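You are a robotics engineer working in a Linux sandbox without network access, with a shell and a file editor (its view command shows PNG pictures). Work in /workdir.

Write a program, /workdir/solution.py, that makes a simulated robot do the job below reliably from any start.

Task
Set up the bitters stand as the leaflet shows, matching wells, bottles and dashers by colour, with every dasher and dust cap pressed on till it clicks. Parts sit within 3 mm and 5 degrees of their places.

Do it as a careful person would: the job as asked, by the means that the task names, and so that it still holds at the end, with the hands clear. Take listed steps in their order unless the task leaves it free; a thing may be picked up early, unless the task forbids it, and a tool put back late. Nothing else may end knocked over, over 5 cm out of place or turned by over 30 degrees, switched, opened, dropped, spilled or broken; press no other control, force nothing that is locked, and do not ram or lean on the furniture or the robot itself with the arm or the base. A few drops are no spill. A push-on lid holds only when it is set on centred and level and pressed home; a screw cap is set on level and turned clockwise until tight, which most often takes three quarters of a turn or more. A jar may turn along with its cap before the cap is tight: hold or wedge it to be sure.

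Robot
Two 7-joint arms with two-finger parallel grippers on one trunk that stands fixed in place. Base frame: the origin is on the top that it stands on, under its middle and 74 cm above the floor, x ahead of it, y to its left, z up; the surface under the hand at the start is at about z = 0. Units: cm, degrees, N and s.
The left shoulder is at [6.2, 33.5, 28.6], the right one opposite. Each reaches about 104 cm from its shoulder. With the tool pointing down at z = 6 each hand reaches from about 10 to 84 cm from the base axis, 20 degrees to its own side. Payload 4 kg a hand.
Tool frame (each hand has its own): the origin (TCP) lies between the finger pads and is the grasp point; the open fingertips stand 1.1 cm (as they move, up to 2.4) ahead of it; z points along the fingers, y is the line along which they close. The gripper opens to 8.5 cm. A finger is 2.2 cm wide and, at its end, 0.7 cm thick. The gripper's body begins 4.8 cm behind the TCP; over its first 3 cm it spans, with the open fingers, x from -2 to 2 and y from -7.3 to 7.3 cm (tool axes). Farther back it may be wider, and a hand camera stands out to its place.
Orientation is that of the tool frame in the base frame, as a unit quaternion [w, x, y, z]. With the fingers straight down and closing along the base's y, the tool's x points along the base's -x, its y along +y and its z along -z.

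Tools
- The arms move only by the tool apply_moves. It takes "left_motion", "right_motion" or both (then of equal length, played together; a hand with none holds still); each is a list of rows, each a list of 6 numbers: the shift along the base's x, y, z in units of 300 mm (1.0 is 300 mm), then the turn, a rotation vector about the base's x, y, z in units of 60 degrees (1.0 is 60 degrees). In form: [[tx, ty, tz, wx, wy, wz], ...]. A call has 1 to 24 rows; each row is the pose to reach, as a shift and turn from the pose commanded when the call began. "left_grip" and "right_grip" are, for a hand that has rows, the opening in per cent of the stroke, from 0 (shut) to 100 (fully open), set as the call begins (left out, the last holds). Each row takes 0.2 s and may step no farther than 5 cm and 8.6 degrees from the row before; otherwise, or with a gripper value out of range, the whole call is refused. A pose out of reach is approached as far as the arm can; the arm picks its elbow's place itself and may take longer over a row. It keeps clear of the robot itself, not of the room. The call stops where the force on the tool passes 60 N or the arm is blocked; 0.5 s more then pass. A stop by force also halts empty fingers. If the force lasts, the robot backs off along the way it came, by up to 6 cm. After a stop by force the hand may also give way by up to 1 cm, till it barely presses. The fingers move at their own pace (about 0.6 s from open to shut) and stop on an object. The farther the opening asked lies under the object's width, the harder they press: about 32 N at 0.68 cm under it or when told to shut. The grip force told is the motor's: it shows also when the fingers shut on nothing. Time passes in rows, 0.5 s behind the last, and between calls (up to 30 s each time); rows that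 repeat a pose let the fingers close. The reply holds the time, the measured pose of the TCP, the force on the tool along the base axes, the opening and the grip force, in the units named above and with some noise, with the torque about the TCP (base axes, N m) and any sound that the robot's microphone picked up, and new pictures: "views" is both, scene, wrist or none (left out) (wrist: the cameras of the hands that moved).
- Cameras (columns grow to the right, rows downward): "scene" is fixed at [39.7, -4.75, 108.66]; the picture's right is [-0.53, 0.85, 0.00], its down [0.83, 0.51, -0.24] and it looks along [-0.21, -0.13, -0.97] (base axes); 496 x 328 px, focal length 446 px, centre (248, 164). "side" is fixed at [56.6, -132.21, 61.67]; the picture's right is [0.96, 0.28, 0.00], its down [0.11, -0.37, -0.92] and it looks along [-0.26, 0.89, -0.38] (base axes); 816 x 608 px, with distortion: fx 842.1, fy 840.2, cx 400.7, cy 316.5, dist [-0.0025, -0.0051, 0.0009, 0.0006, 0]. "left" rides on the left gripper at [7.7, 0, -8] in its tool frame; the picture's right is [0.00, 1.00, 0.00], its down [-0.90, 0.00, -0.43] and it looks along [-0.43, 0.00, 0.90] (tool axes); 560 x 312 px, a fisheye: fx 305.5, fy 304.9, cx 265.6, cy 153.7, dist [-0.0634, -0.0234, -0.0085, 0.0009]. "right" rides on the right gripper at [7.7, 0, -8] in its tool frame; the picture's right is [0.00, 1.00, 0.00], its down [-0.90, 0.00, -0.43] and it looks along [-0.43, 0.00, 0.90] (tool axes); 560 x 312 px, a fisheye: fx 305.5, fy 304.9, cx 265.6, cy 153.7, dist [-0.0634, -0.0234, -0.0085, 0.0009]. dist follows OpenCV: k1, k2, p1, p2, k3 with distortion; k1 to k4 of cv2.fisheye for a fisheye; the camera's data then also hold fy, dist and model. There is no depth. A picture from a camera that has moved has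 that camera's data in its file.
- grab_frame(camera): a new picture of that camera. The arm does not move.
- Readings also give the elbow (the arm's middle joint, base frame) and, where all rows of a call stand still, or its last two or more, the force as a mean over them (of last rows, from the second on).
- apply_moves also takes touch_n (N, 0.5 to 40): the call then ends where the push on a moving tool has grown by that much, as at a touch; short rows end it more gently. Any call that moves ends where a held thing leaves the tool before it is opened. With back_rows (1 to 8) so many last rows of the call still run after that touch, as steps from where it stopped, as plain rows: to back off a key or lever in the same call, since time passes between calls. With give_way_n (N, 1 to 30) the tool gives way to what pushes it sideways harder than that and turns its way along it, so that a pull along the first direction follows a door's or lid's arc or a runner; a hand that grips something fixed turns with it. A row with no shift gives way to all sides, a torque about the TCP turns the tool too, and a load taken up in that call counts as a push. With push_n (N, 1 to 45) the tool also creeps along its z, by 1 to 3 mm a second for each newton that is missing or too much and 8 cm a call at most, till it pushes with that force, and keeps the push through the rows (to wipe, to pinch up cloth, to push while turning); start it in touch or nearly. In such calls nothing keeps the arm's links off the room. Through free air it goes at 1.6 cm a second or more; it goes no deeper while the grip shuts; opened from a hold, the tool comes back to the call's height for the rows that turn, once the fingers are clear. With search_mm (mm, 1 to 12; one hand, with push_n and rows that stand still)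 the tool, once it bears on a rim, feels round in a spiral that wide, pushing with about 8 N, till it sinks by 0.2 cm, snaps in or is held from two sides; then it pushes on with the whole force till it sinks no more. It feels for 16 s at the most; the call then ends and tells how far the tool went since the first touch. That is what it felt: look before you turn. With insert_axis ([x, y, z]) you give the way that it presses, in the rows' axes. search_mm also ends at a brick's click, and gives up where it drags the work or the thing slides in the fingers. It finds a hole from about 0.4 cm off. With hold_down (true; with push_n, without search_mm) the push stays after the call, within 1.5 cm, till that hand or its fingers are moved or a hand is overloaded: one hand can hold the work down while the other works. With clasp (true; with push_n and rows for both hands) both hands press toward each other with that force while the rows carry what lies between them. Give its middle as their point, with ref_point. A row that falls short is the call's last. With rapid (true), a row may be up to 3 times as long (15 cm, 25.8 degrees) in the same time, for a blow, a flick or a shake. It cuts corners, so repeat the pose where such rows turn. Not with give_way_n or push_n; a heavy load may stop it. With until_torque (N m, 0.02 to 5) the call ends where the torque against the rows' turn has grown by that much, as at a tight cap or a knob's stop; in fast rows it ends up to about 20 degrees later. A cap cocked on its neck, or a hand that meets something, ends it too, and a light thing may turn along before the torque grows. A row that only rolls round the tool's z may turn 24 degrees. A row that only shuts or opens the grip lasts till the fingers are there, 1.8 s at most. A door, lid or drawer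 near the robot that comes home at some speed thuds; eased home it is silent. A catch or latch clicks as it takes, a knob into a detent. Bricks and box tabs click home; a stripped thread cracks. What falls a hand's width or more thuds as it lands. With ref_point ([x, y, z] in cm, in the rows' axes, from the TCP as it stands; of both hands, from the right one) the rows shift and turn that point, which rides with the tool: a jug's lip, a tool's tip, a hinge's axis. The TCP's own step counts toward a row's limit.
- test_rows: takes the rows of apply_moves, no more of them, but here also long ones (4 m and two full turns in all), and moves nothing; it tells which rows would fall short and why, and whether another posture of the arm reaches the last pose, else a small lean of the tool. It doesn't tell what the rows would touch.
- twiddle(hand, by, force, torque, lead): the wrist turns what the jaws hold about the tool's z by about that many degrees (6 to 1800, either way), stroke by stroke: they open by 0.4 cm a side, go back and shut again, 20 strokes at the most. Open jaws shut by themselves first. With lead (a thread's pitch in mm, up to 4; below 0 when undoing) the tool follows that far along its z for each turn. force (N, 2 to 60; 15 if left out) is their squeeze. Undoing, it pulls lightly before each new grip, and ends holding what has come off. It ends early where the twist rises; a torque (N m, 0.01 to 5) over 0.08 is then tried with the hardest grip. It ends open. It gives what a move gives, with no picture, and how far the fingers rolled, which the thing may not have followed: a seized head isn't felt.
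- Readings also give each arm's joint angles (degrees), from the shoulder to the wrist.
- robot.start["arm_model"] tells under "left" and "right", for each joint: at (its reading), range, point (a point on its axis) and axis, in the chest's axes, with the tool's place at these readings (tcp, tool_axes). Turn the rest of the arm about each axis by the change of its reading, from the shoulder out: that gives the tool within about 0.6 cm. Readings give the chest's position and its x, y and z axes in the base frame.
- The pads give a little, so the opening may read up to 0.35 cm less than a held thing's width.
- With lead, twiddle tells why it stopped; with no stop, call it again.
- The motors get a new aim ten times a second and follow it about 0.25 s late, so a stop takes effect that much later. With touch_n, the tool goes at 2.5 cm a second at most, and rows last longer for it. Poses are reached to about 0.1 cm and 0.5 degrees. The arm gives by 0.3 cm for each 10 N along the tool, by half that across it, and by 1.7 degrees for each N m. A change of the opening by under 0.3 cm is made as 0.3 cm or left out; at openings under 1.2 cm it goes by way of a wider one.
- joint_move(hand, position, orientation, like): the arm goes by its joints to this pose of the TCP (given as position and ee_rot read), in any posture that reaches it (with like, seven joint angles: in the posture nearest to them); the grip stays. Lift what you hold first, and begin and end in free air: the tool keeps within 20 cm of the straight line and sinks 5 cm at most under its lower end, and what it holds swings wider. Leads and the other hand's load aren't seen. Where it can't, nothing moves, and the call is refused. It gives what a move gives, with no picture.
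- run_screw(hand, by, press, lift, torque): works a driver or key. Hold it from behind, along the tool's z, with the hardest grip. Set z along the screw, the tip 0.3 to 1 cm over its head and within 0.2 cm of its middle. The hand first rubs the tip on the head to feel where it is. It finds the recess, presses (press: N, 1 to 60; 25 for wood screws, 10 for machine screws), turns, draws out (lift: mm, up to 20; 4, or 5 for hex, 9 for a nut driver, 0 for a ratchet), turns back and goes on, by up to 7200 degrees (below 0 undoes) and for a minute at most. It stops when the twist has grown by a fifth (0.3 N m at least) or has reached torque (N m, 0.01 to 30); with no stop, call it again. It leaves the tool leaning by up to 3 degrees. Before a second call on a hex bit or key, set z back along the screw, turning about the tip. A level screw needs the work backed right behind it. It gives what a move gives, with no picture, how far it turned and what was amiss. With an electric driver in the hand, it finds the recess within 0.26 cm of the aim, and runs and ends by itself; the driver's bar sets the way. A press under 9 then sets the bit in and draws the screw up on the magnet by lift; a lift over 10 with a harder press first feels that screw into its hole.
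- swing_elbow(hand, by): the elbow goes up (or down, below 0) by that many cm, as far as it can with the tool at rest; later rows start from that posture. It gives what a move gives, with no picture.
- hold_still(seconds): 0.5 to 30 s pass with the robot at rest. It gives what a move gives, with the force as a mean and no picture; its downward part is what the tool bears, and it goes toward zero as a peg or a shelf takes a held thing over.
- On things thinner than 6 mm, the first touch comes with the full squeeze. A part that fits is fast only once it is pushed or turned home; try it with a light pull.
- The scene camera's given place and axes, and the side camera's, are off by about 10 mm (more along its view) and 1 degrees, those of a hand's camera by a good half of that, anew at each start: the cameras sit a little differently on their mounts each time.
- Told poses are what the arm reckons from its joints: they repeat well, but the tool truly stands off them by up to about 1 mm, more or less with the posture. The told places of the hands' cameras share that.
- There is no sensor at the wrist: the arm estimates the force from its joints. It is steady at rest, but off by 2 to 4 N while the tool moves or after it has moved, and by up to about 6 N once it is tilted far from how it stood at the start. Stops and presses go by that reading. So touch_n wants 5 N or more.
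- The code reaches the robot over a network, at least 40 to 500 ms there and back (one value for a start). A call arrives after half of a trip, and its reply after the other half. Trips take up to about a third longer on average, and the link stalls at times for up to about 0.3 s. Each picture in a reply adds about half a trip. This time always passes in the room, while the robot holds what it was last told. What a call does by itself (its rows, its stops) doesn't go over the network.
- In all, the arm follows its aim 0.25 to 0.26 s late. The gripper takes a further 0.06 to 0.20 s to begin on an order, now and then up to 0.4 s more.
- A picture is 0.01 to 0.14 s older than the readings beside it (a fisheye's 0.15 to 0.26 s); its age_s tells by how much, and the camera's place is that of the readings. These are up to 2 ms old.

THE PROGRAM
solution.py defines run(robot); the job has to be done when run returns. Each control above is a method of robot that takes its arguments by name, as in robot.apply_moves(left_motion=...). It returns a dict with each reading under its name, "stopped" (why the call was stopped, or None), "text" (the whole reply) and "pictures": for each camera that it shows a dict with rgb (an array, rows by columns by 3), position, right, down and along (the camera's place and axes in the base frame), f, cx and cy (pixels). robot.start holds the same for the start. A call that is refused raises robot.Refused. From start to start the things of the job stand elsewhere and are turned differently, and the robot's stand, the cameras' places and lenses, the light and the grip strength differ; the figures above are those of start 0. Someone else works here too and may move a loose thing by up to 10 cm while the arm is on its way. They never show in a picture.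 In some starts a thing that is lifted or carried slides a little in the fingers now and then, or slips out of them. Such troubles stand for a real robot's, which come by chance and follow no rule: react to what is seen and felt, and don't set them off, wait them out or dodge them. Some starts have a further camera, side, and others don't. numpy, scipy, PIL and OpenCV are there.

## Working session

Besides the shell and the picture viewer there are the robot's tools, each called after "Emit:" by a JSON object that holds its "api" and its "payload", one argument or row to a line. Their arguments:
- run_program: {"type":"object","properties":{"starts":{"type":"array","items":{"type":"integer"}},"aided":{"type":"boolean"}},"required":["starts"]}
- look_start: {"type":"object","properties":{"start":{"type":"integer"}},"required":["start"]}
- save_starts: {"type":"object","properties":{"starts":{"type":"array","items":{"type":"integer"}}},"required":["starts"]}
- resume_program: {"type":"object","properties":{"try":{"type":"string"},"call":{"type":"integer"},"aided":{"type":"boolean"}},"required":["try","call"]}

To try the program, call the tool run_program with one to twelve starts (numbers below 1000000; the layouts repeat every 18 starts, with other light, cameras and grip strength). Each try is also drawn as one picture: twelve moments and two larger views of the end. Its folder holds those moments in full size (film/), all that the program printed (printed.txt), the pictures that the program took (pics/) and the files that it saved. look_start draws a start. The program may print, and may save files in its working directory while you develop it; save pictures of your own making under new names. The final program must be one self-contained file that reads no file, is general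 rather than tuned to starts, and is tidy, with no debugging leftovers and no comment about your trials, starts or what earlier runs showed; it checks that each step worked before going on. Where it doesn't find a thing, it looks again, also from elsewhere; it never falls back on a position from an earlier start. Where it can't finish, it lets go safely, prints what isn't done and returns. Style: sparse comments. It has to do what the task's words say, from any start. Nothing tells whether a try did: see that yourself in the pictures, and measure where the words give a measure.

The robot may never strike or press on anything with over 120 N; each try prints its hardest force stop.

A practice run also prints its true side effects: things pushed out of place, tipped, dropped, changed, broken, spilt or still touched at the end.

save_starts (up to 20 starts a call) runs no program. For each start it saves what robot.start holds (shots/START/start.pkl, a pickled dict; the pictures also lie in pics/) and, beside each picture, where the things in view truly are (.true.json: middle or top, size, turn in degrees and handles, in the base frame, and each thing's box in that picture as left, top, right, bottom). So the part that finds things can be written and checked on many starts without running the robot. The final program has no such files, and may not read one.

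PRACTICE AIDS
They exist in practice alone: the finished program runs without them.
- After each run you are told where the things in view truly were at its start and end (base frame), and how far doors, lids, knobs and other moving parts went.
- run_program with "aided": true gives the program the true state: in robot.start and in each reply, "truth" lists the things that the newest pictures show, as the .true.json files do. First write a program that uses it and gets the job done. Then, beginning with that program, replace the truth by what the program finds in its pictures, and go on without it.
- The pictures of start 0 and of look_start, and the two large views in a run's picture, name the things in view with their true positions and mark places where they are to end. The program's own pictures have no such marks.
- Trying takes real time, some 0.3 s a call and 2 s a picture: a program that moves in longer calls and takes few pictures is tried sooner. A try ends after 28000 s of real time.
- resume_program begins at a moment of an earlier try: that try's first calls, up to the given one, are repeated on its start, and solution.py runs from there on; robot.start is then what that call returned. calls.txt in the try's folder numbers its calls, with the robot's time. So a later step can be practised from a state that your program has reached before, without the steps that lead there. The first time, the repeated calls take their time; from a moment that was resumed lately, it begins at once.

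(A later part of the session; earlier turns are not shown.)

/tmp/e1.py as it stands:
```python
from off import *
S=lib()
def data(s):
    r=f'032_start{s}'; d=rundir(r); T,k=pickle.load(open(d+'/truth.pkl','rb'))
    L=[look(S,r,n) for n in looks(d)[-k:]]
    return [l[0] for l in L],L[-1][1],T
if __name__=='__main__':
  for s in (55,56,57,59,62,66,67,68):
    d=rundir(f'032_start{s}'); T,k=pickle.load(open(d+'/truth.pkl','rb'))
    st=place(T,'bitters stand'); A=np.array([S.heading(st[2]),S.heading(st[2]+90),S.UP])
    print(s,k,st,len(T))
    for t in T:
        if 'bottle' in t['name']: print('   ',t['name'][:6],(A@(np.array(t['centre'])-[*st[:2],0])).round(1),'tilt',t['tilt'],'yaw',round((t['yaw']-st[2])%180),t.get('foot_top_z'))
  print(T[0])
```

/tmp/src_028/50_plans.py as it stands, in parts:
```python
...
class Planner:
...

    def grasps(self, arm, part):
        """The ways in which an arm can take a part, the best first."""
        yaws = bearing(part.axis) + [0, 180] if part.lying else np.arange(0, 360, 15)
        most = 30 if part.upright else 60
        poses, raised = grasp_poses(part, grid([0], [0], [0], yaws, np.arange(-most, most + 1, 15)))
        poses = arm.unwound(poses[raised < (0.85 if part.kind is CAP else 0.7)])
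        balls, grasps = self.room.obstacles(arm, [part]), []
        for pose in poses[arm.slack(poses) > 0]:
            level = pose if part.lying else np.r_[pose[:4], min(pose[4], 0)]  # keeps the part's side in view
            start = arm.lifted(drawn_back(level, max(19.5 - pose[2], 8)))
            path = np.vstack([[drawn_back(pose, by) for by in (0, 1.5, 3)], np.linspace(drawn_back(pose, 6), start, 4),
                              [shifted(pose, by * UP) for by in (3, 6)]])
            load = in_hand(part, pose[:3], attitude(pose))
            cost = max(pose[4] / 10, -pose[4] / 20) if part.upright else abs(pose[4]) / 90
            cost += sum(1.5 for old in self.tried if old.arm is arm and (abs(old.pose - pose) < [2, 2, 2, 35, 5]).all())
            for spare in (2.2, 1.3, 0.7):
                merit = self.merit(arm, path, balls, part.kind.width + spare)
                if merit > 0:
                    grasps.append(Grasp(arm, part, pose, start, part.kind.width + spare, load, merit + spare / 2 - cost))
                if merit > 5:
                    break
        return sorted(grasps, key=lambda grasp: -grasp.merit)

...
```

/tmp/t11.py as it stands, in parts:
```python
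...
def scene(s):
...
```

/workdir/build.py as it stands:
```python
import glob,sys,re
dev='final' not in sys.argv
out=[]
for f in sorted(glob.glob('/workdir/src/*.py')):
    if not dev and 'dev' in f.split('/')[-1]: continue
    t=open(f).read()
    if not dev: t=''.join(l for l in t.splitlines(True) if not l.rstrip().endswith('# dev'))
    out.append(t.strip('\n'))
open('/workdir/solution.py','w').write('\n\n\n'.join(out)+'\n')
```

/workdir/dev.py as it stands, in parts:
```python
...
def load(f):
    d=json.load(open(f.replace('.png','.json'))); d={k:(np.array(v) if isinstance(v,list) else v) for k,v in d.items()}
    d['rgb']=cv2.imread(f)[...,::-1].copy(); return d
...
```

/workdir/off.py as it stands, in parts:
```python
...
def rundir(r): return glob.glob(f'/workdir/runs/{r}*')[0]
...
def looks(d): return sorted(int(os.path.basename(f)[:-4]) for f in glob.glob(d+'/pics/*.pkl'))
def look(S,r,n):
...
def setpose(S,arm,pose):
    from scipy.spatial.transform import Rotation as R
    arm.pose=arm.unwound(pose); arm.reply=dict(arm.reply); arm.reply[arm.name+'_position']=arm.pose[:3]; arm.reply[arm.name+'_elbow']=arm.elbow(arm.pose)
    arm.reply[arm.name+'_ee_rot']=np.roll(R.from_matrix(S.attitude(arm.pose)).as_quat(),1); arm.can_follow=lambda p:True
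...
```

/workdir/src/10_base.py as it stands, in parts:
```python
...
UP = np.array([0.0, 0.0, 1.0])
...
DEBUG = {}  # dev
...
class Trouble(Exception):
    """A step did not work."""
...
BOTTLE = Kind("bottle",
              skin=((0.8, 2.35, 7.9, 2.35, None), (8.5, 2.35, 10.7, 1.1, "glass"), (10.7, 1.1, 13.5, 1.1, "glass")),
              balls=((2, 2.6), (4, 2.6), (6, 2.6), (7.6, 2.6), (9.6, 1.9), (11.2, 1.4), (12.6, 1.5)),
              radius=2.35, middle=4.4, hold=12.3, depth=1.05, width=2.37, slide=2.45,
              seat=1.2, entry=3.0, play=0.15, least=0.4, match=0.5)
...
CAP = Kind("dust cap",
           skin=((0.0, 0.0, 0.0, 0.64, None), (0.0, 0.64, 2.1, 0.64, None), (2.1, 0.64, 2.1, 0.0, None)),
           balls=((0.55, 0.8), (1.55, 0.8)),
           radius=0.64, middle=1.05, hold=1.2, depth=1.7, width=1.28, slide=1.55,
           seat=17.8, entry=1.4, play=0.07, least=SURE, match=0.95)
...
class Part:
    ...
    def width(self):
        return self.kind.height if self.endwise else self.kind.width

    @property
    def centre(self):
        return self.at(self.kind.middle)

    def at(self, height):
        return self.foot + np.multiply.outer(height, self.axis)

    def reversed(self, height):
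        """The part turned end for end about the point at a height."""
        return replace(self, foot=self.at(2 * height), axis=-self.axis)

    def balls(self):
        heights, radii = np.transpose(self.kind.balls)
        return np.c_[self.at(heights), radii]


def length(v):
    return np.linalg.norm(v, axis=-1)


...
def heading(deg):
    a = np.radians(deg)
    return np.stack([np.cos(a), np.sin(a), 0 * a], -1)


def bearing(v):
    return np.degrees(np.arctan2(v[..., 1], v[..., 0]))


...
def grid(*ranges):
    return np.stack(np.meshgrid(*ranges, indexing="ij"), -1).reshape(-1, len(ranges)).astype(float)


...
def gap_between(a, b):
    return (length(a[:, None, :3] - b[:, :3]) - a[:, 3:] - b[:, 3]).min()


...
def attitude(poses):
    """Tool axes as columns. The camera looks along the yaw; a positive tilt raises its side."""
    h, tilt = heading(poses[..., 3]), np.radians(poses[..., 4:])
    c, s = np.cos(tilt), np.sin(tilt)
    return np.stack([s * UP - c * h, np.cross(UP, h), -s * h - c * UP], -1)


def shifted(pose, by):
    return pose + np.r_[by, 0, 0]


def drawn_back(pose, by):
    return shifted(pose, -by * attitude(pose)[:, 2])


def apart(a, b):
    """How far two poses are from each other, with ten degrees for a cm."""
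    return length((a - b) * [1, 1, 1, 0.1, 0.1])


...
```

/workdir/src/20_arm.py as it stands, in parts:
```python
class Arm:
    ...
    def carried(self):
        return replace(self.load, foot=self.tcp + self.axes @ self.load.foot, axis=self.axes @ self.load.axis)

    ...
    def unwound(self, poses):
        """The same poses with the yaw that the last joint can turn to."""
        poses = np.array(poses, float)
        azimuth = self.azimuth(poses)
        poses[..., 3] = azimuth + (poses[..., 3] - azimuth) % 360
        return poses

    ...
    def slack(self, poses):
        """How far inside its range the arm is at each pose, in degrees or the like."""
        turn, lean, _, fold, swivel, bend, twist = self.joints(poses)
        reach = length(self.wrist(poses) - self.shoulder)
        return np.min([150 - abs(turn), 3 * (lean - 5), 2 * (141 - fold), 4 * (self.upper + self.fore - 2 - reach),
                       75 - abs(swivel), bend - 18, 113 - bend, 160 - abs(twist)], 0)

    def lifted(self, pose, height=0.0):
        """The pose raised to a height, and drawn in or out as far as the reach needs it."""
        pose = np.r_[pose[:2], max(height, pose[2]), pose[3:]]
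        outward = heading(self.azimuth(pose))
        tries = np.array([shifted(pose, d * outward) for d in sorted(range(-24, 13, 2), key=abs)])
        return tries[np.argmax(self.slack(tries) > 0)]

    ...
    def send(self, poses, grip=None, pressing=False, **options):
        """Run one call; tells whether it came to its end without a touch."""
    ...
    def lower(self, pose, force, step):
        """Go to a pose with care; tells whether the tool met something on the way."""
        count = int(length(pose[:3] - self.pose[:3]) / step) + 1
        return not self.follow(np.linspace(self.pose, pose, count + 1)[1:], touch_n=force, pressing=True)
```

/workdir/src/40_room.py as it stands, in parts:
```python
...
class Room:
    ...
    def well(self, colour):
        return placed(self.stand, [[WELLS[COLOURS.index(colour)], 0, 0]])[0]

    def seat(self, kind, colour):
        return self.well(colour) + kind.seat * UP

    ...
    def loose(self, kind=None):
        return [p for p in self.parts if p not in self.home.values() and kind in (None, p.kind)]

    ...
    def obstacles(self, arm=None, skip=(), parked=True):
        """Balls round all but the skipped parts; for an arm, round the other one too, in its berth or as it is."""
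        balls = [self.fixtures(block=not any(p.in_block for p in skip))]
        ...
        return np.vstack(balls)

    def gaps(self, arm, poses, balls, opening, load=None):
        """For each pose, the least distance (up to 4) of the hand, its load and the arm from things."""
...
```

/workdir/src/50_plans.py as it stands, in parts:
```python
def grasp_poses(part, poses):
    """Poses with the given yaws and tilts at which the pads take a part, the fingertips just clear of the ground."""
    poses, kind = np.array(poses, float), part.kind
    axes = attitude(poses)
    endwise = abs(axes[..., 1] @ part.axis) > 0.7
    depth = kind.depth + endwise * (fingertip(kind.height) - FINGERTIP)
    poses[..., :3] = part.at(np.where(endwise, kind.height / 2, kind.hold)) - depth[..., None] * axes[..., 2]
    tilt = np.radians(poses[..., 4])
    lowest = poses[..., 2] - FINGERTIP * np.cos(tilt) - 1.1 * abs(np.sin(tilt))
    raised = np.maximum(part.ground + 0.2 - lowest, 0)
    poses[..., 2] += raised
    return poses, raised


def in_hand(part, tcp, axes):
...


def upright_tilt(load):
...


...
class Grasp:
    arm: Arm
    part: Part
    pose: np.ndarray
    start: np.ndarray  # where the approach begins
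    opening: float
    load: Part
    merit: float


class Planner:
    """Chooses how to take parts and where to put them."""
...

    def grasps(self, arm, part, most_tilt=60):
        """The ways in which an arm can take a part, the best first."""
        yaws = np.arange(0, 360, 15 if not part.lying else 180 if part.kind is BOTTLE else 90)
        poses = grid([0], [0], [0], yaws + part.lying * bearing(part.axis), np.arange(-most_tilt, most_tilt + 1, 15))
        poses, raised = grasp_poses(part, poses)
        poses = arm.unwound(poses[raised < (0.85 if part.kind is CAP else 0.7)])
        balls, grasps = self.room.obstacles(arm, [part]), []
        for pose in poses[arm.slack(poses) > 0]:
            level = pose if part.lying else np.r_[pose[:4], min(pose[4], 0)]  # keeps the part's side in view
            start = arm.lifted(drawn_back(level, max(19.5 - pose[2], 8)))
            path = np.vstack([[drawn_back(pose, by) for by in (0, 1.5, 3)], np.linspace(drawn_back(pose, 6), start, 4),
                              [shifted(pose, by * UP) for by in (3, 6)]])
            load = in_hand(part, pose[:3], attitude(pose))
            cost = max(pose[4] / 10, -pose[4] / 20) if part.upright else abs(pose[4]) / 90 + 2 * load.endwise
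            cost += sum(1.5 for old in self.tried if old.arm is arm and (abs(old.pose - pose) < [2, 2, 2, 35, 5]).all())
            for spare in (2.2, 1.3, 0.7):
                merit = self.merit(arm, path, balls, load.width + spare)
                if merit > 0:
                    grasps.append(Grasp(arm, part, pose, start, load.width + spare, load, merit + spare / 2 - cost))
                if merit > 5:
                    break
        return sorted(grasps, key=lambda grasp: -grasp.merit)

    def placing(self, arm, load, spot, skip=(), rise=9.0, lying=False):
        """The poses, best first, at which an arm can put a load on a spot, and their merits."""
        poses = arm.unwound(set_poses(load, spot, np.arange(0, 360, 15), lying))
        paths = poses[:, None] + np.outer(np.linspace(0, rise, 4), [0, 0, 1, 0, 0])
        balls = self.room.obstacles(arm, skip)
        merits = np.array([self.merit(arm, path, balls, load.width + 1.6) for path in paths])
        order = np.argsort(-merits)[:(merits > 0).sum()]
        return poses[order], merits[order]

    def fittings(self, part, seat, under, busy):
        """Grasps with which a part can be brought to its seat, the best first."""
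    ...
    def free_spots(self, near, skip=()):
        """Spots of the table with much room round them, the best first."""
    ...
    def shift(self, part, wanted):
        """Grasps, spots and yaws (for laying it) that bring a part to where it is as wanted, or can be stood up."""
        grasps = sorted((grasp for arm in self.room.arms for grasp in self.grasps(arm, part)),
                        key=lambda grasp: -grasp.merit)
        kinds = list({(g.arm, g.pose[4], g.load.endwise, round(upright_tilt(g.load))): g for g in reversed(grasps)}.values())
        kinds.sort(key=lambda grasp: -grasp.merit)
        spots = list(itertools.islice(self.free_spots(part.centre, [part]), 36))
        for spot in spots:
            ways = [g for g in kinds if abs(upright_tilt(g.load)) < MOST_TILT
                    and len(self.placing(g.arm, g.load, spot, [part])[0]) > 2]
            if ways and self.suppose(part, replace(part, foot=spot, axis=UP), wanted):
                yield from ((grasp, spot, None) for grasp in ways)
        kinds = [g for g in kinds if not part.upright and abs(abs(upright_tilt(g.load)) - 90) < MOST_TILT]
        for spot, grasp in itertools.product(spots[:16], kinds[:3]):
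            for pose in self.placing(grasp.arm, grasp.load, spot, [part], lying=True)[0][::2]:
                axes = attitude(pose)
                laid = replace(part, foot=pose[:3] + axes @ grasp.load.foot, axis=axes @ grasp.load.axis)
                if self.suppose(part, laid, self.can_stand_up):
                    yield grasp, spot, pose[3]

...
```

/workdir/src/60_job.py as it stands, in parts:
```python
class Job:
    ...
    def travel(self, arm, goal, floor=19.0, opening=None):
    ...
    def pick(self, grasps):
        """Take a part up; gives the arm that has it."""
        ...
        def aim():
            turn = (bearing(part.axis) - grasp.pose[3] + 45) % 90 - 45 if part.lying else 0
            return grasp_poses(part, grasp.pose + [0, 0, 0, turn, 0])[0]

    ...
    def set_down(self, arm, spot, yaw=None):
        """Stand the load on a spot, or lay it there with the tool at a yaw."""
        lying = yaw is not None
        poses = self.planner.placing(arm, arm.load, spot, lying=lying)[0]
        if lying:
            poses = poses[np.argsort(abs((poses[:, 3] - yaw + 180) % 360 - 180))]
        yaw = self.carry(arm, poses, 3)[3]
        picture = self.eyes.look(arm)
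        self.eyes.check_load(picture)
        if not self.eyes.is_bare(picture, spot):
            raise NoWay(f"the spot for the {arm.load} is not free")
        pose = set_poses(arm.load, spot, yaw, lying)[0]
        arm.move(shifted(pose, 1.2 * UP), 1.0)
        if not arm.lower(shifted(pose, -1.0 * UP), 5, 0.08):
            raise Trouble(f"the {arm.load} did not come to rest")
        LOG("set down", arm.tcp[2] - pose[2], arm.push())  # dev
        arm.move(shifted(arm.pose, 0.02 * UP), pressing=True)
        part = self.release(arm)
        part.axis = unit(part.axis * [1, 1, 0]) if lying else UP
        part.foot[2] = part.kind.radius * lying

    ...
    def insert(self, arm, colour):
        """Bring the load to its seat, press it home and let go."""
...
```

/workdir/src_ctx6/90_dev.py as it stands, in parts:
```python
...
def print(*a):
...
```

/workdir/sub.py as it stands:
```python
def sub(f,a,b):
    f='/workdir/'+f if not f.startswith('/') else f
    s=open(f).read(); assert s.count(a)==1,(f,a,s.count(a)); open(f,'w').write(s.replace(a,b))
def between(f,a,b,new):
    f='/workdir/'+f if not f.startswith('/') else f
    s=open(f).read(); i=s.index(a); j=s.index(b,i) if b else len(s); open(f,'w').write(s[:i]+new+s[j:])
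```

```bash
cd /workdir && cat > /tmp/ed.py <<'E'
from sub import *
sub('src/50_plans.py','''    def grasps(self, arm, part):
        """The ways in which an arm can take a part, the best first."""
        most_tilt = 45 if part.kind is BOTTLE else 60
''','''    def grasps(self, arm, part, most_tilt=60):
        """The ways in which an arm can take a part, the best first."""
        most_tilt = min(most_tilt, 45) if part.kind is BOTTLE else most_tilt
''')
E
./py /tmp/ed.py
cat > /tmp/e9.py <<'E'
import sys; sys.path.insert(0,'/tmp')
from e1 import *
K={k.name:k for k in S.KINDS}
def ways(room,p):
    out=[]
    for body in (0,1):
        S.DEBUG['body']=body; pl=S.Planner(room)
        w=next(pl.shift(p,lambda q:True),None); out.append('-' if w is None else 'up' if w[2] is None else 'lay')
    return out
for s in (55,56,57,59,66,67,68):
    r=f'032_start{s}'; d=rundir(r); room=look(S,r,looks(d)[-1])[1]
    room.parts=[S.Part(K[k],c,f,a) for k,c,f,a,_ in pickle.load(open(f'/tmp/parts{s}.pkl','rb'))]
    for a in room.arms: setpose(S,a,room.berths[a])
    print(s,[(p.colour,*ways(room,p)) for p in room.loose(S.BOTTLE) if p.lying],flush=True)
E
cat > /tmp/e10.py <<'E'
import sys; sys.path.insert(0,'/tmp')
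from t11 import *
import collections
rng=np.random.default_rng(1); C=collections.Counter()
for s in range(18,36):
    room,arms=scene(s); table=S.spatial.KDTree(room.bare[:,:2])
    for a in arms: setpose(S,a,room.berths[a])
    for c in S.COLOURS:
        part=[p for p in room.loose(S.BOTTLE) if p.colour==c][0]; f0=part.foot.copy()
        for k in range(2):
            for _ in range(80):
                t=rng.uniform(); part.axis=S.heading(rng.uniform(0,360)); part.foot=(t*f0+(1-t)*room.well(c))*[1,1,0]+rng.normal(0,6,3)*[1,1,0]+2.35*S.UP-4.4*part.axis
                if S.gap_between(part.balls(),room.obstacles(skip=[part]))>-.4 and table.query(part.centre[:2])[0]<7 and not (abs((part.centre-room.leaflet*[1,1,0])@S.heading(room.leaflet[2]))<22 and (part.centre-room.leaflet*[1,1,0])@S.heading(room.leaflet[2]+90)>-10): break
            else: continue
            out=[]
            for body in (0,1):
                S.DEBUG['body']=body; pl=S.Planner(room)
                G=[g for a in arms for g in pl.grasps(a,part)]; out.append('up' if any(abs(S.upright_tilt(g.load))<62 for g in G) else 'lay' if G else '-')
            C[tuple(out)]+=1
        part.foot,part.axis=room.seat(S.BOTTLE,c),S.UP; room.home[S.BOTTLE,c]=part
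print(sorted(C.items()))
E
(./py /tmp/e9.py > /tmp/o1 2>&1 & ./py /tmp/e10.py > /tmp/o2 2>&1; wait); cat /tmp/o1 /tmp/o2 | cut -c1-300
```

```text
55 [('red', 'up', 'up'), ('yellow', '-', '-'), ('purple', 'up', 'up')]
56 [('red', 'up', 'up'), ('purple', '-', '-')]
57 [('red', 'lay', 'lay')]
59 [('red', '-', '-'), ('green', 'up', 'up'), ('purple', '-', '-')]
66 [('red', '-', '-'), ('green', 'up', 'up'), ('yellow', '-', '-'), ('purple', '-', '-')]
67 [('green', 'up', 'up'), ('yellow', 'up', 'up'), ('purple', 'lay', 'lay')]
68 [('red', '-', '-'), ('green', 'up', 'up')]
[(('-', '-'), 27), (('lay', 'lay'), 71), (('up', 'up'), 46)]Traceback (most recent call last):
  File "/tmp/ed.py", line 2, in <module>
    sub('src/50_plans.py','''    def grasps(self, arm, part):
    ~~~^^^^^^^^^^^^^^^^^^^^^^^^^^^^^^^^^^^^^^^^^^^^^^^^^^^^^^
            """The ways in which an arm can take a part, the best first."""
            ^^^^^^^^^^^^^^^^^^^^^^^^^^^^^^^^^^^^^^^^^^^^^^^^^^^^^^^^^^^^^^^
    ...<3 lines>...
            most_tilt = min(most_tilt, 45) if part.kind is BOTTLE else most_tilt
            ^^^^^^^^^^^^^^^^^^^^^^^^^^^^^^^^^^^^^^^^^^^^^^^^^^^^^^^^^^^^^^^^^^^^
    ''')
    ^^^^
  File "/workdir/sub.py", line 3, in sub
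    s=open(f).read(); assert s.count(a)==1,(f,a,s.count(a)); open(f,'w').write(s.replace(a,b))
                             ^^^^^^^^^^^^^
AssertionError: ('/workdir/src/50_plans.py', '    def grasps(self, arm, part):\n        """The ways in which an arm can take a part, the best first."""\n        most_tilt = 45 if part.kind is BOTTLE else 60\n', 0)
```

```bash
cd /workdir && cat > /tmp/ed.py <<'E'
from sub import *
sub('src/50_plans.py','''    poses[..., :3] = part.at(np.where(endwise, kind.height / 2, kind.hold)) - depth''','''    hold = kind.middle if kind is BOTTLE and part.lying and DEBUG.get("body", 1) else kind.hold  # by its neck, it would swing
    poses[..., :3] = part.at(np.where(endwise, kind.height / 2, hold)) - depth''')
sub('src/10_base.py','''        return self.kind.height if self.endwise else self.kind.width
''','''        """For a part given in the tool frame: how far it keeps the pads apart."""
        if self.kind is BOTTLE and length(self.centre) < 3:
            return 2 * BOTTLE.radius
        return self.kind.height if self.endwise else self.kind.width
''')
sub('src/50_plans.py','''        """The ways in which an arm can take a part, the best first."""
''','''        """The ways in which an arm can take a part, the best first."""
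        most_tilt = min(most_tilt, 45) if part.kind is BOTTLE else most_tilt
''')
E
./py /tmp/ed.py; (./py /tmp/e9.py > /tmp/o1 2>&1 & ./py /tmp/e10.py > /tmp/o2 2>&1; wait); cat /tmp/o1 /tmp/o2 | cut -c1-300
```

```text
55 [('red', 'up', 'up'), ('yellow', '-', '-'), ('purple', 'up', '-')]
56 [('red', 'up', '-'), ('purple', '-', 'lay')]
57 [('red', 'lay', 'lay')]
59 [('red', '-', '-'), ('green', 'up', '-'), ('purple', '-', '-')]
66 [('red', '-', 'lay'), ('green', 'up', 'up'), ('yellow', '-', 'lay'), ('purple', '-', 'lay')]
67 [('green', 'up', 'up'), ('yellow', 'up', 'up'), ('purple', 'lay', 'lay')]
68 [('red', '-', '-'), ('green', 'up', 'up')]
[(('-', '-'), 5), (('-', 'lay'), 19), (('-', 'up'), 3), (('lay', '-'), 9), (('lay', 'lay'), 32), (('lay', 'up'), 30), (('up', '-'), 6), (('up', 'lay'), 9), (('up', 'up'), 31)]
```

```bash
cd /workdir && cat > /tmp/ed.py <<'E'
from sub import *
f='src/50_plans.py'
sub(f,'''    hold = kind.middle if kind is BOTTLE and part.lying and DEBUG.get("body", 1) else kind.hold  # by its neck, it would swing
''','')
sub(f,'def grasp_poses(part, poses):','def grasp_poses(part, hold, poses):')
sub(f,'''    part: Part
    pose: np.ndarray
''','''    part: Part
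    hold: float
    pose: np.ndarray
''')
between(f,'    def grasps(self, arm, part','    def placing(','''    def grasps(self, arm, part, most_tilt=60):
        """The ways in which an arm can take a part, the best first."""
        holds = [(part.kind.hold, 0.0)]
        if part.kind is BOTTLE and part.lying:
            holds, most_tilt = [(BOTTLE.middle, 0.0), (BOTTLE.hold, 4.0)], 45  # held by its neck, it may swing
        yaws = np.arange(0, 360, 15 if not part.lying else 180 if part.kind is BOTTLE else 90)
        turns = grid([0], [0], [0], yaws + part.lying * bearing(part.axis), np.arange(-most_tilt, most_tilt + 1, 15))
        balls, grasps = self.room.obstacles(arm, [part]), []
        for hold, cost in holds:
            poses, raised = grasp_poses(part, hold, turns)
            poses = arm.unwound(poses[raised < (0.85 if part.kind is CAP else 0.7)])
            for pose in poses[arm.slack(poses) > 0]:
                grasps += self.openings(arm, part, hold, pose, balls, cost)
        return sorted(grasps, key=lambda grasp: -grasp.merit)

    def openings(self, arm, part, hold, pose, balls, cost):
        """Grasps at one pose, with the fingers narrower each time till they have room enough."""
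        level = pose if part.lying else np.r_[pose[:4], min(pose[4], 0)]  # keeps the part's side in view
        start = arm.lifted(drawn_back(level, max(19.5 - pose[2], 8)))
        path = np.vstack([[drawn_back(pose, by) for by in (0, 1.5, 3)], np.linspace(drawn_back(pose, 6), start, 4),
                          [shifted(pose, by * UP) for by in (3, 6)]])
        load = in_hand(part, pose[:3], attitude(pose))
        cost += max(pose[4] / 10, -pose[4] / 20) if part.upright else abs(pose[4]) / 90 + 2 * load.endwise
        cost += sum(1.5 for old in self.tried if old.arm is arm and (abs(old.pose - pose) < [2, 2, 2, 35, 5]).all())
        for spare in (2.2, 1.3, 0.7):
            merit = self.merit(arm, path, balls, load.width + spare)
            if merit > 0:
                yield Grasp(arm, part, hold, pose, start, load.width + spare, load, merit + spare / 2 - cost)
            if merit > 5:
                return

''')
sub(f,'''        kinds = list({(g.arm, g.pose[4], g.load.endwise, round(upright_tilt(g.load))): g for g in reversed(grasps)}.values())
        kinds.sort(key=lambda grasp: -grasp.merit)
''','''        grasps = [grasp for grasp in grasps if grasp.hold == grasps[0].hold]
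        kinds = {(g.arm, g.pose[4], g.load.endwise, round(upright_tilt(g.load))): g for g in reversed(grasps)}
        kinds = sorted(kinds.values(), key=lambda grasp: -grasp.merit)
''')
f='src/60_job.py'
sub(f,'grasp_poses(part, grasp.pose + ','grasp_poses(part, grasp.hold, grasp.pose + ')
sub(f,'if not arm.lower(shifted(pose, -1.0 * UP), 5, 0.08):','if not any(arm.lower(shifted(pose, -depth * UP), 5, 0.08) for depth in (1, 2.5, 4)):')
E
./py /tmp/ed.py; cat > /tmp/e9.py <<'E'
import sys; sys.path.insert(0,'/tmp')
from e1 import *
K={k.name:k for k in S.KINDS}
for s in (55,56,57,59,66,67,68):
    r=f'032_start{s}'; d=rundir(r); room=look(S,r,looks(d)[-1])[1]
    room.parts=[S.Part(K[k],c,f,a) for k,c,f,a,_ in pickle.load(open(f'/tmp/parts{s}.pkl','rb'))]
    for a in room.arms: setpose(S,a,room.berths[a])
    out=[]
    for p in room.loose(S.BOTTLE):
        if p.lying:
            w=next(S.Planner(room).shift(p,lambda q:True),None); out.append((p.colour,w and (w[0].hold,int(w[0].pose[4]),round(S.upright_tilt(w[0].load)),round(w[0].opening,1),'up' if w[2] is None else 'lay')))
    print(s,out,flush=True)
E
./py /tmp/e9.py
```

```text
55 [('red', (4.4, 30, -60, 6.9, 'up')), ('yellow', None), ('purple', (12.3, -30, 60, 4.6, 'up'))]
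56 [('red', (12.3, -30, 60, 4.6, 'up')), ('purple', (4.4, 0, -79, 6.9, 'lay'))]
57 [('red', (4.4, -15, 104, 6.9, 'lay'))]
59 [('red', None), ('green', (12.3, 30, -60, 4.6, 'up')), ('purple', None)]
66 [('red', (4.4, 0, 118, 6.9, 'lay')), ('green', (4.4, 30, -60, 6.9, 'up')), ('yellow', (4.4, 15, 105, 6.0, 'lay')), ('purple', (4.4, 0, -85, 6.0, 'lay'))]
67 [('green', (4.4, 30, -60, 6.9, 'up')), ('yellow', (4.4, -30, 60, 6.9, 'up')), ('purple', (4.4, 0, 90, 6.9, 'lay'))]
68 [('red', None), ('green', (4.4, 45, -45, 6.9, 'up'))]
```

```bash
cd /workdir && cat > /tmp/ed.py <<'E'
from sub import *
f='src/50_plans.py'
sub(f,'''            holds, most_tilt = [(BOTTLE.middle, 0.0), (BOTTLE.hold, 4.0)], 45  # held by its neck, it may swing
''','''            holds = [(BOTTLE.middle, 0.0), (BOTTLE.hold, 4.0)]  # held by its neck, it may swing
''')
sub(f,'''            poses = arm.unwound(poses[raised < (0.85 if part.kind is CAP else 0.7)])
''','''            palm_clear = (hold == part.kind.hold) | (abs(attitude(poses)[..., 2] @ part.axis) < 0.72)
            poses = arm.unwound(poses[palm_clear & (raised < (0.85 if part.kind is CAP else 0.7))])
''')
E
./py /tmp/ed.py; cat > scen/topple.py <<'E'
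DROP = {"n": 0}
_step2 = Job.step
class Enough(Exception): pass
def step2(job, kind):
    if kind is not BOTTLE: raise Enough()
    room = job.room
    if "rng" not in DROP: DROP["rng"] = np.random.default_rng(int(SPY.start["pictures"]["left"]["rgb"].sum()))
    rng = DROP["rng"]
    if (len(room.home), DROP["n"]) in ((0, 0), (2, 1)):
        DROP["n"] += 1
        ways = [g for p in room.loose(BOTTLE) if (g := job.fittings(p, p.colour))]
        arm = job.pick(ways[int(rng.integers(len(ways)))])
        spots = list(itertools.islice(job.planner.free_spots(arm.tcp), 4))
        for i in rng.permutation(len(spots)):
            poses = job.planner.placing(arm, arm.load, spots[i])[0]
            poses = poses + [0, 0, 1.5, 0, 40]
            poses = poses[arm.slack(poses) > 0]
            poses = poses[room.gaps(arm, poses, room.obstacles(arm), 4, arm.load) > 0.5] if len(poses) else poses
            if len(poses):
                job.travel(arm, poses[int(rng.integers(len(poses)))], floor=0); break
        print("INJECT", arm.load, arm.carried().foot.round(1))
        arm.load = None
        arm.send(np.array([arm.pose] * 6), grip=5, pressing=True)
        raise Trouble("toppled")
    _step2(job, kind)
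Job.step = step2
E
cp scen/topple.py src/95_dev_scenario.py; python3 build.py
```

```text
(no output)
```

Emit:
{"api": "run_program", "payload": {
  "starts": [54,56,60,61,64,65]
}}

```text
start 54: the program ran to its end; ended at 968 s after 498 calls; force stops 0; side effects: none; picture: runs/034_start54/film.png
truly, at the start (base frame, cm): bitters stand middle [27.5, -4.1, 2.1], turned -44.0 degrees; red bitters bottle middle [7.2, -8.4, 6.8], turned -96.0 degrees; green bitters bottle middle [11.7, 20.4, 6.8], turned 31.0 degrees; yellow bitters bottle middle [1.3, 13.4, 6.8], turned 135.0 degrees; purple bitters bottle middle [10.0, 0.2, 6.8], turned -137.0 degrees; red dasher middle [32.5, -21.8, 3.0], turned 101.0 degrees; dust cap middle [48.5, -25.8, 1.1], turned 154.0 degrees; green dasher middle [19.8, -18.5, 3.0], turned -2.0 degrees; dust cap middle [45.3, -19.9, 1.1], turned 112.0 degrees; yellow dasher middle [40.1, -47.6, 3.0], turned 103.0 degrees; dust cap middle [44.3, -24.4, 1.1], turned 92.0 degrees; purple dasher middle [32.8, -29.6, 3.6], turned 135.0 degrees; dust cap middle [53.0, -26.5, 1.1], turned 146.0 degrees; leaflet middle [42.4, 8.3, 13.3], turned -42.0 degrees; white button middle [53.6, -51.1, 0.9], turned -45.0 degrees; blue button middle [57.7, -47.0, 0.9], turned -45.0 degrees
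truly, at the end (base frame, cm): bitters stand middle [27.5, -4.1, 2.1], turned -44.0 degrees; red bitters bottle middle [19.5, 3.6, 8.0], turned -95.0 degrees; green bitters bottle middle [24.9, -1.6, 8.0], turned 46.0 degrees; yellow bitters bottle middle [30.1, -6.6, 8.0], turned 101.0 degrees; purple bitters bottle middle [35.4, -11.9, 8.0], turned -137.0 degrees; red dasher middle [32.5, -21.8, 3.0], turned 101.0 degrees; dust cap middle [48.5, -25.8, 1.1], turned 154.0 degrees; green dasher middle [19.8, -18.5, 3.0], turned -2.0 degrees; dust cap middle [45.3, -19.9, 1.1], turned 112.0 degrees; yellow dasher middle [40.1, -47.6, 3.0], turned 103.0 degrees; dust cap middle [44.3, -24.4, 1.1], turned 92.0 degrees; purple dasher middle [32.8, -29.6, 3.6], turned 135.0 degrees; dust cap middle [53.0, -26.5, 1.1], turned 146.0 degrees; leaflet middle [42.4, 8.3, 13.3], turned -42.0 degrees; drying block middle [34.9, -31.6, 1.0], turned -45.0 degrees
[134] INJECT yellow bottle [ 2.7 13.2  4.7]
[135] Setback: toppled.
[239] INJECT green bottle [ 9.7 -7.8  4.2]
[240] Setback: toppled.
[385] Setback: the fingers did not close on the yellow bottle.
[498] CRASH Enough() [('run', 1905), ('run', 1838), ('work', 1810), ('assemble', 1797), ('step2', 1915)]
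[498] end: home 4, sim 967s real 830s cpu 121s

start 56: the program ran to its end; ended at 852 s after 462 calls; force stops 0; side effects: none; picture: runs/034_start56/film.png
truly, at the start (base frame, cm): bitters stand middle [39.9, -2.1, 2.1], turned 90.0 degrees; red bitters bottle middle [28.3, 5.6, 6.8], turned 19.0 degrees; green bitters bottle middle [36.5, 23.6, 6.8], turned -39.0 degrees; yellow bitters bottle middle [14.8, 20.4, 6.8], turned 63.0 degrees; purple bitters bottle middle [24.5, 15.8, 6.8], turned 35.0 degrees; red dasher middle [8.7, -20.8, 3.0], turned 108.0 degrees; dust cap middle [27.3, -16.0, 1.1], turned 77.0 degrees; green dasher middle [25.3, -7.5, 3.0], turned 15.0 degrees; dust cap middle [42.8, -31.2, 1.1], turned 54.0 degrees; yellow dasher middle [15.6, -32.7, 3.0], turned -167.0 degrees; dust cap middle [41.0, -20.5, 1.1], turned 104.0 degrees; purple dasher middle [16.2, -13.3, 3.0], turned 33.0 degrees; dust cap middle [33.3, -29.2, 1.1], turned -86.0 degrees; leaflet middle [58.6, -5.5, 13.3], turned -85.0 degrees; drying block middle [22.3, -27.0, 1.0], turned -90.0 degrees; blue button middle [27.6, -54.0, 0.9], turned -90.0 degrees
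truly, at the end (base frame, cm): bitters stand middle [39.9, -2.1, 2.1], turned 90.0 degrees; red bitters bottle middle [39.8, -13.2, 8.0], turned 60.0 degrees; green bitters bottle middle [39.8, -5.7, 8.0], turned -40.0 degrees; yellow bitters bottle middle [39.9, 1.6, 8.0], turned 59.0 degrees; purple bitters bottle middle [39.9, 9.0, 8.0], turned 38.0 degrees; red dasher middle [8.7, -20.8, 3.0], turned 108.0 degrees; dust cap middle [27.3, -16.0, 1.1], turned 77.0 degrees; green dasher middle [25.3, -7.5, 3.0], turned 15.0 degrees; dust cap middle [42.8, -31.2, 1.1], turned 54.0 degrees; yellow dasher middle [15.6, -32.7, 3.0], turned -167.0 degrees; dust cap middle [41.0, -20.5, 1.1], turned 104.0 degrees; purple dasher middle [16.2, -13.3, 3.0], turned 33.0 degrees; dust cap middle [33.3, -29.2, 1.1], turned -86.0 degrees; leaflet middle [58.6, -5.5, 13.3], turned -85.0 degrees; drying block middle [22.3, -27.0, 1.0], turned -90.0 degrees
[129] INJECT red bottle [14.7 -4.4  4.6]
[130] Setback: toppled.
[234] INJECT yellow bottle [11.7 26.5  4.6]
[235] Setback: toppled.
[358] Setback: the yellow bottle is no longer where it was.
[462] CRASH Enough() [('run', 1905), ('run', 1838), ('work', 1810), ('assemble', 1797), ('step2', 1915)]
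[462] end: home 4, sim 852s real 751s cpu 104s

start 60: the program ran to its end; ended at 538 s after 336 calls; force stops 0; side effects: none; picture: runs/034_start60/film.png
truly, at the start (base frame, cm): bitters stand middle [36.7, 9.8, 2.1], turned -89.0 degrees; red bitters bottle middle [22.9, 29.0, 6.8], turned -174.0 degrees; green bitters bottle middle [43.8, 36.0, 6.8], turned -38.0 degrees; yellow bitters bottle middle [15.9, 34.2, 6.8], turned 12.0 degrees; purple bitters bottle middle [33.1, 35.8, 6.8], turned 9.0 degrees; red dasher middle [35.3, -21.6, 3.0], turned 126.0 degrees; dust cap middle [31.6, -10.9, 1.1], turned -12.0 degrees; green dasher middle [29.4, -3.1, 3.0], turned 11.0 degrees; dust cap middle [27.5, -18.8, 1.1], turned 60.0 degrees; yellow dasher middle [4.6, -15.5, 3.0], turned -152.0 degrees; dust cap middle [36.3, -14.6, 1.1], turned -168.0 degrees; purple dasher middle [8.8, -0.5, 3.0], turned -44.0 degrees; dust cap middle [44.6, -18.1, 1.1], turned -16.0 degrees; leaflet middle [53.8, 6.6, 13.3], turned -86.0 degrees; nozzle middle [36.3, -43.6, 2.5], turned 172.0 degrees; nozzle rest middle [36.3, -44.5, 0.7], turned -90.0 degrees
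truly, at the end (base frame, cm): bitters stand middle [36.7, 9.8, 2.1], turned -89.0 degrees; red bitters bottle middle [36.5, 20.8, 8.0], turned -173.0 degrees; green bitters bottle middle [36.6, 13.6, 8.0], turned -38.0 degrees; yellow bitters bottle middle [36.9, 6.2, 8.0], turned 13.0 degrees; purple bitters bottle middle [36.9, -1.3, 8.0], turned -74.0 degrees; red dasher middle [35.3, -21.6, 3.0], turned 126.0 degrees; dust cap middle [31.6, -10.9, 1.1], turned -12.0 degrees; green dasher middle [29.4, -3.1, 3.0], turned 11.0 degrees; dust cap middle [27.5, -18.8, 1.1], turned 60.0 degrees; yellow dasher middle [4.6, -15.5, 3.0], turned -152.0 degrees; dust cap middle [36.3, -14.6, 1.1], turned -168.0 degrees; purple dasher middle [8.8, -0.5, 3.0], turned -44.0 degrees; dust cap middle [44.6, -18.1, 1.1], turned -16.0 degrees; leaflet middle [53.8, 6.6, 13.3], turned -86.0 degrees; drying block middle [22.3, -12.0, 1.0], turned -90.0 degrees; blue button middle [27.6, -39.0, 0.9], turned -90.0 degrees
[120] INJECT purple bottle [39.2 53.4  4.3]
[121] Setback: toppled.
[225] INJECT yellow bottle [15.7 34.2  2.6]
[226] Setback: toppled.
[336] CRASH Enough() [('run', 1905), ('run', 1838), ('work', 1810), ('assemble', 1797), ('step2', 1915)]
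[336] end: home 4, sim 538s real 490s cpu 74s

start 61: the program ran to its end; ended at 1366 s after 699 calls; force stops 0; side effects: none; picture: runs/034_start61/film.png
truly, at the start (base frame, cm): bitters stand middle [31.6, -3.4, 2.1], turned -94.0 degrees; red bitters bottle middle [8.6, 9.1, 6.8], turned -8.0 degrees; green bitters bottle middle [31.4, 35.1, 6.8], turned -18.0 degrees; yellow bitters bottle middle [20.6, 30.7, 6.8], turned 70.0 degrees; purple bitters bottle middle [27.2, 19.2, 6.8], turned 111.0 degrees; red dasher middle [22.3, -19.9, 3.6], turned 90.0 degrees; dust cap middle [38.9, -14.1, 1.1], turned -127.0 degrees; green dasher middle [15.9, -8.5, 3.0], turned 96.0 degrees; dust cap middle [28.6, -24.4, 1.1], turned -123.0 degrees; yellow dasher middle [13.8, -28.1, 1.3], turned -97.0 degrees; dust cap middle [51.4, -16.2, 1.1], turned 70.0 degrees; purple dasher middle [13.3, -15.4, 3.0], turned -148.0 degrees; dust cap middle [43.6, -19.3, 1.1], turned 83.0 degrees; leaflet middle [49.7, 15.1, 13.3], turned -91.0 degrees; nozzle middle [36.3, -48.6, 2.5], turned 172.0 degrees; nozzle rest middle [36.3, -49.5, 0.7], turned -90.0 degrees
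truly, at the end (base frame, cm): bitters stand middle [31.6, -3.4, 2.1], turned -94.0 degrees; red bitters bottle middle [32.4, 7.7, 8.0], turned -30.0 degrees; green bitters bottle middle [31.8, 0.3, 8.0], turned 1.0 degrees; yellow bitters bottle middle [31.4, -7.0, 8.0], turned 40.0 degrees; purple bitters bottle middle [30.7, -14.5, 8.0], turned 110.0 degrees; red dasher middle [22.3, -19.9, 3.6], turned 90.0 degrees; dust cap middle [38.9, -14.1, 1.1], turned -127.0 degrees; green dasher middle [15.9, -8.5, 3.0], turned 96.0 degrees; dust cap middle [28.6, -24.4, 1.1], turned -123.0 degrees; yellow dasher middle [13.8, -28.1, 1.3], turned -97.0 degrees; dust cap middle [51.4, -16.2, 1.1], turned 70.0 degrees; purple dasher middle [13.3, -15.4, 3.0], turned -148.0 degrees; dust cap middle [43.6, -19.3, 1.1], turned 83.0 degrees; leaflet middle [49.7, 15.1, 13.3], turned -91.0 degrees; drying block middle [22.3, -17.0, 1.0], turned -90.0 degrees
[123] INJECT red bottle [10.6 -0.2  4.4]
[124] Setback: toppled.
[231] INJECT green bottle [15.7 23.8  4.4]
[232] Setback: toppled.
[302] Setback: the red bottle is no longer where it was.
[401] Setback: the red bottle slipped out of the fingers.
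[528] Setback: the red bottle slipped out of the fingers.
[586] Setback: the fingers did not close on the red bottle.
[699] CRASH Enough() [('run', 1905), ('run', 1838), ('work', 1810), ('assemble', 1797), ('step2', 1915)]
[699] end: home 4, sim 1365s real 1052s cpu 136s

start 64: the program ran to its end; ended at 722 s after 481 calls; force stops 0; side effects: none; picture: runs/034_start64/film.png
truly, at the start (base frame, cm): bitters stand middle [41.2, 7.2, 2.1], turned -8.0 degrees; red bitters bottle middle [26.0, -12.1, 6.8], turned 8.0 degrees; green bitters bottle middle [12.8, -8.4, 6.8], turned -126.0 degrees; yellow bitters bottle middle [8.0, -16.7, 6.8], turned 73.0 degrees; purple bitters bottle middle [15.3, -0.1, 6.8], turned 12.0 degrees; red dasher middle [50.2, -5.4, 3.6], turned 178.0 degrees; dust cap middle [57.5, -10.7, 1.1], turned -100.0 degrees; green dasher middle [55.1, -15.1, 3.0], turned 94.0 degrees; dust cap middle [63.7, -0.7, 1.1], turned 155.0 degrees; yellow dasher middle [64.2, -8.8, 3.0], turned 72.0 degrees; dust cap middle [67.7, 10.6, 1.1], turned -14.0 degrees; purple dasher middle [43.2, -14.7, 1.4], turned 2.0 degrees; dust cap middle [71.3, 19.1, 1.1], turned 106.0 degrees; leaflet middle [42.3, 28.0, 13.3], turned 11.0 degrees; drying block middle [47.3, -5.3, 1.0], turned -2.0 degrees
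truly, at the end (base frame, cm): bitters stand middle [41.2, 7.2, 2.1], turned -8.0 degrees; red bitters bottle middle [30.3, 8.8, 8.0], turned 9.0 degrees; green bitters bottle middle [37.6, 7.7, 8.0], turned -91.0 degrees; yellow bitters bottle middle [44.8, 6.7, 8.0], turned 166.0 degrees; purple bitters bottle middle [52.1, 5.7, 8.0], turned 13.0 degrees; red dasher middle [50.2, -5.4, 3.6], turned 178.0 degrees; dust cap middle [57.5, -10.7, 1.1], turned -100.0 degrees; green dasher middle [55.1, -15.1, 3.0], turned 94.0 degrees; dust cap middle [63.7, -0.7, 1.1], turned 155.0 degrees; yellow dasher middle [64.2, -8.8, 3.0], turned 72.0 degrees; dust cap middle [67.7, 10.6, 1.1], turned -14.0 degrees; purple dasher middle [43.2, -14.7, 1.4], turned 2.0 degrees; dust cap middle [71.3, 19.1, 1.1], turned 106.0 degrees; drying block middle [47.3, -5.3, 1.0], turned -2.0 degrees; leaflet middle [42.3, 28.0, 13.3], turned 11.0 degrees; blue button middle [84.0, -2.4, 0.9], turned 0.0 degrees
[140] INJECT green bottle [ 10.5 -23.    4.7]
[141] Setback: toppled.
[251] INJECT yellow bottle [31.2 -3.7  4.6]
[252] Setback: toppled.
[328] Setback: the green bottle is no longer where it was.
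[481] CRASH Enough() [('run', 1905), ('run', 1838), ('work', 1810), ('assemble', 1797), ('step2', 1915)]
[481] end: home 4, sim 722s real 653s cpu 93s

start 65: the program ran to its end; ended at 928 s after 514 calls; force stops 0; side effects: none; picture: runs/034_start65/film.png
truly, at the start (base frame, cm): bitters stand middle [33.7, -9.8, 2.1], turned -98.0 degrees; red bitters bottle middle [13.3, 3.8, 6.8], turned 23.0 degrees; green bitters bottle middle [29.7, 21.5, 6.8], turned 0.0 degrees; yellow bitters bottle middle [17.1, 31.0, 6.8], turned 131.0 degrees; purple bitters bottle middle [21.1, 3.5, 6.8], turned 12.0 degrees; red dasher middle [4.5, -18.5, 3.0], turned -101.0 degrees; dust cap middle [23.7, -16.7, 1.1], turned -3.0 degrees; green dasher middle [23.8, -11.9, 3.0], turned -39.0 degrees; dust cap middle [24.0, -31.1, 1.1], turned -27.0 degrees; yellow dasher middle [22.1, -44.3, 3.0], turned -137.0 degrees; dust cap middle [31.8, -32.0, 1.1], turned 170.0 degrees; purple dasher middle [16.0, -24.6, 3.6], turned 87.0 degrees; dust cap middle [42.3, -42.6, 1.1], turned 56.0 degrees; leaflet middle [55.6, -0.3, 13.3], turned -92.0 degrees; nozzle middle [31.3, -58.6, 2.5], turned 172.0 degrees; nozzle rest middle [31.3, -59.5, 0.7], turned -90.0 degrees
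truly, at the end (base frame, cm): bitters stand middle [33.7, -9.8, 2.1], turned -98.0 degrees; red bitters bottle middle [35.1, 1.1, 8.0], turned 23.0 degrees; green bitters bottle middle [34.2, -6.1, 8.0], turned 75.0 degrees; yellow bitters bottle middle [33.2, -13.5, 8.0], turned -49.0 degrees; purple bitters bottle middle [32.2, -20.7, 8.0], turned 11.0 degrees; red dasher middle [4.5, -18.5, 3.0], turned -101.0 degrees; dust cap middle [23.7, -16.7, 1.1], turned -3.0 degrees; green dasher middle [23.8, -11.9, 3.0], turned -39.0 degrees; dust cap middle [24.0, -31.1, 1.1], turned -27.0 degrees; yellow dasher middle [22.1, -44.3, 3.0], turned -137.0 degrees; dust cap middle [31.8, -32.0, 1.1], turned 170.0 degrees; purple dasher middle [16.0, -24.6, 3.6], turned 87.0 degrees; dust cap middle [42.3, -42.6, 1.1], turned 56.0 degrees; leaflet middle [55.6, -0.3, 13.3], turned -92.0 degrees; drying block middle [15.9, -27.5, 1.0], turned -93.0 degrees
[124] INJECT green bottle [40.2 15.6  4.4]
[125] Setback: toppled.
[231] INJECT yellow bottle [12.6  4.8  4.1]
[232] Setback: toppled.
[333] Setback: the yellow bottle is no longer where it was.
[514] CRASH Enough() [('run', 1905), ('run', 1838), ('work', 1810), ('assemble', 1797), ('step2', 1915)]
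[514] end: home 4, sim 927s real 784s cpu 106s
```

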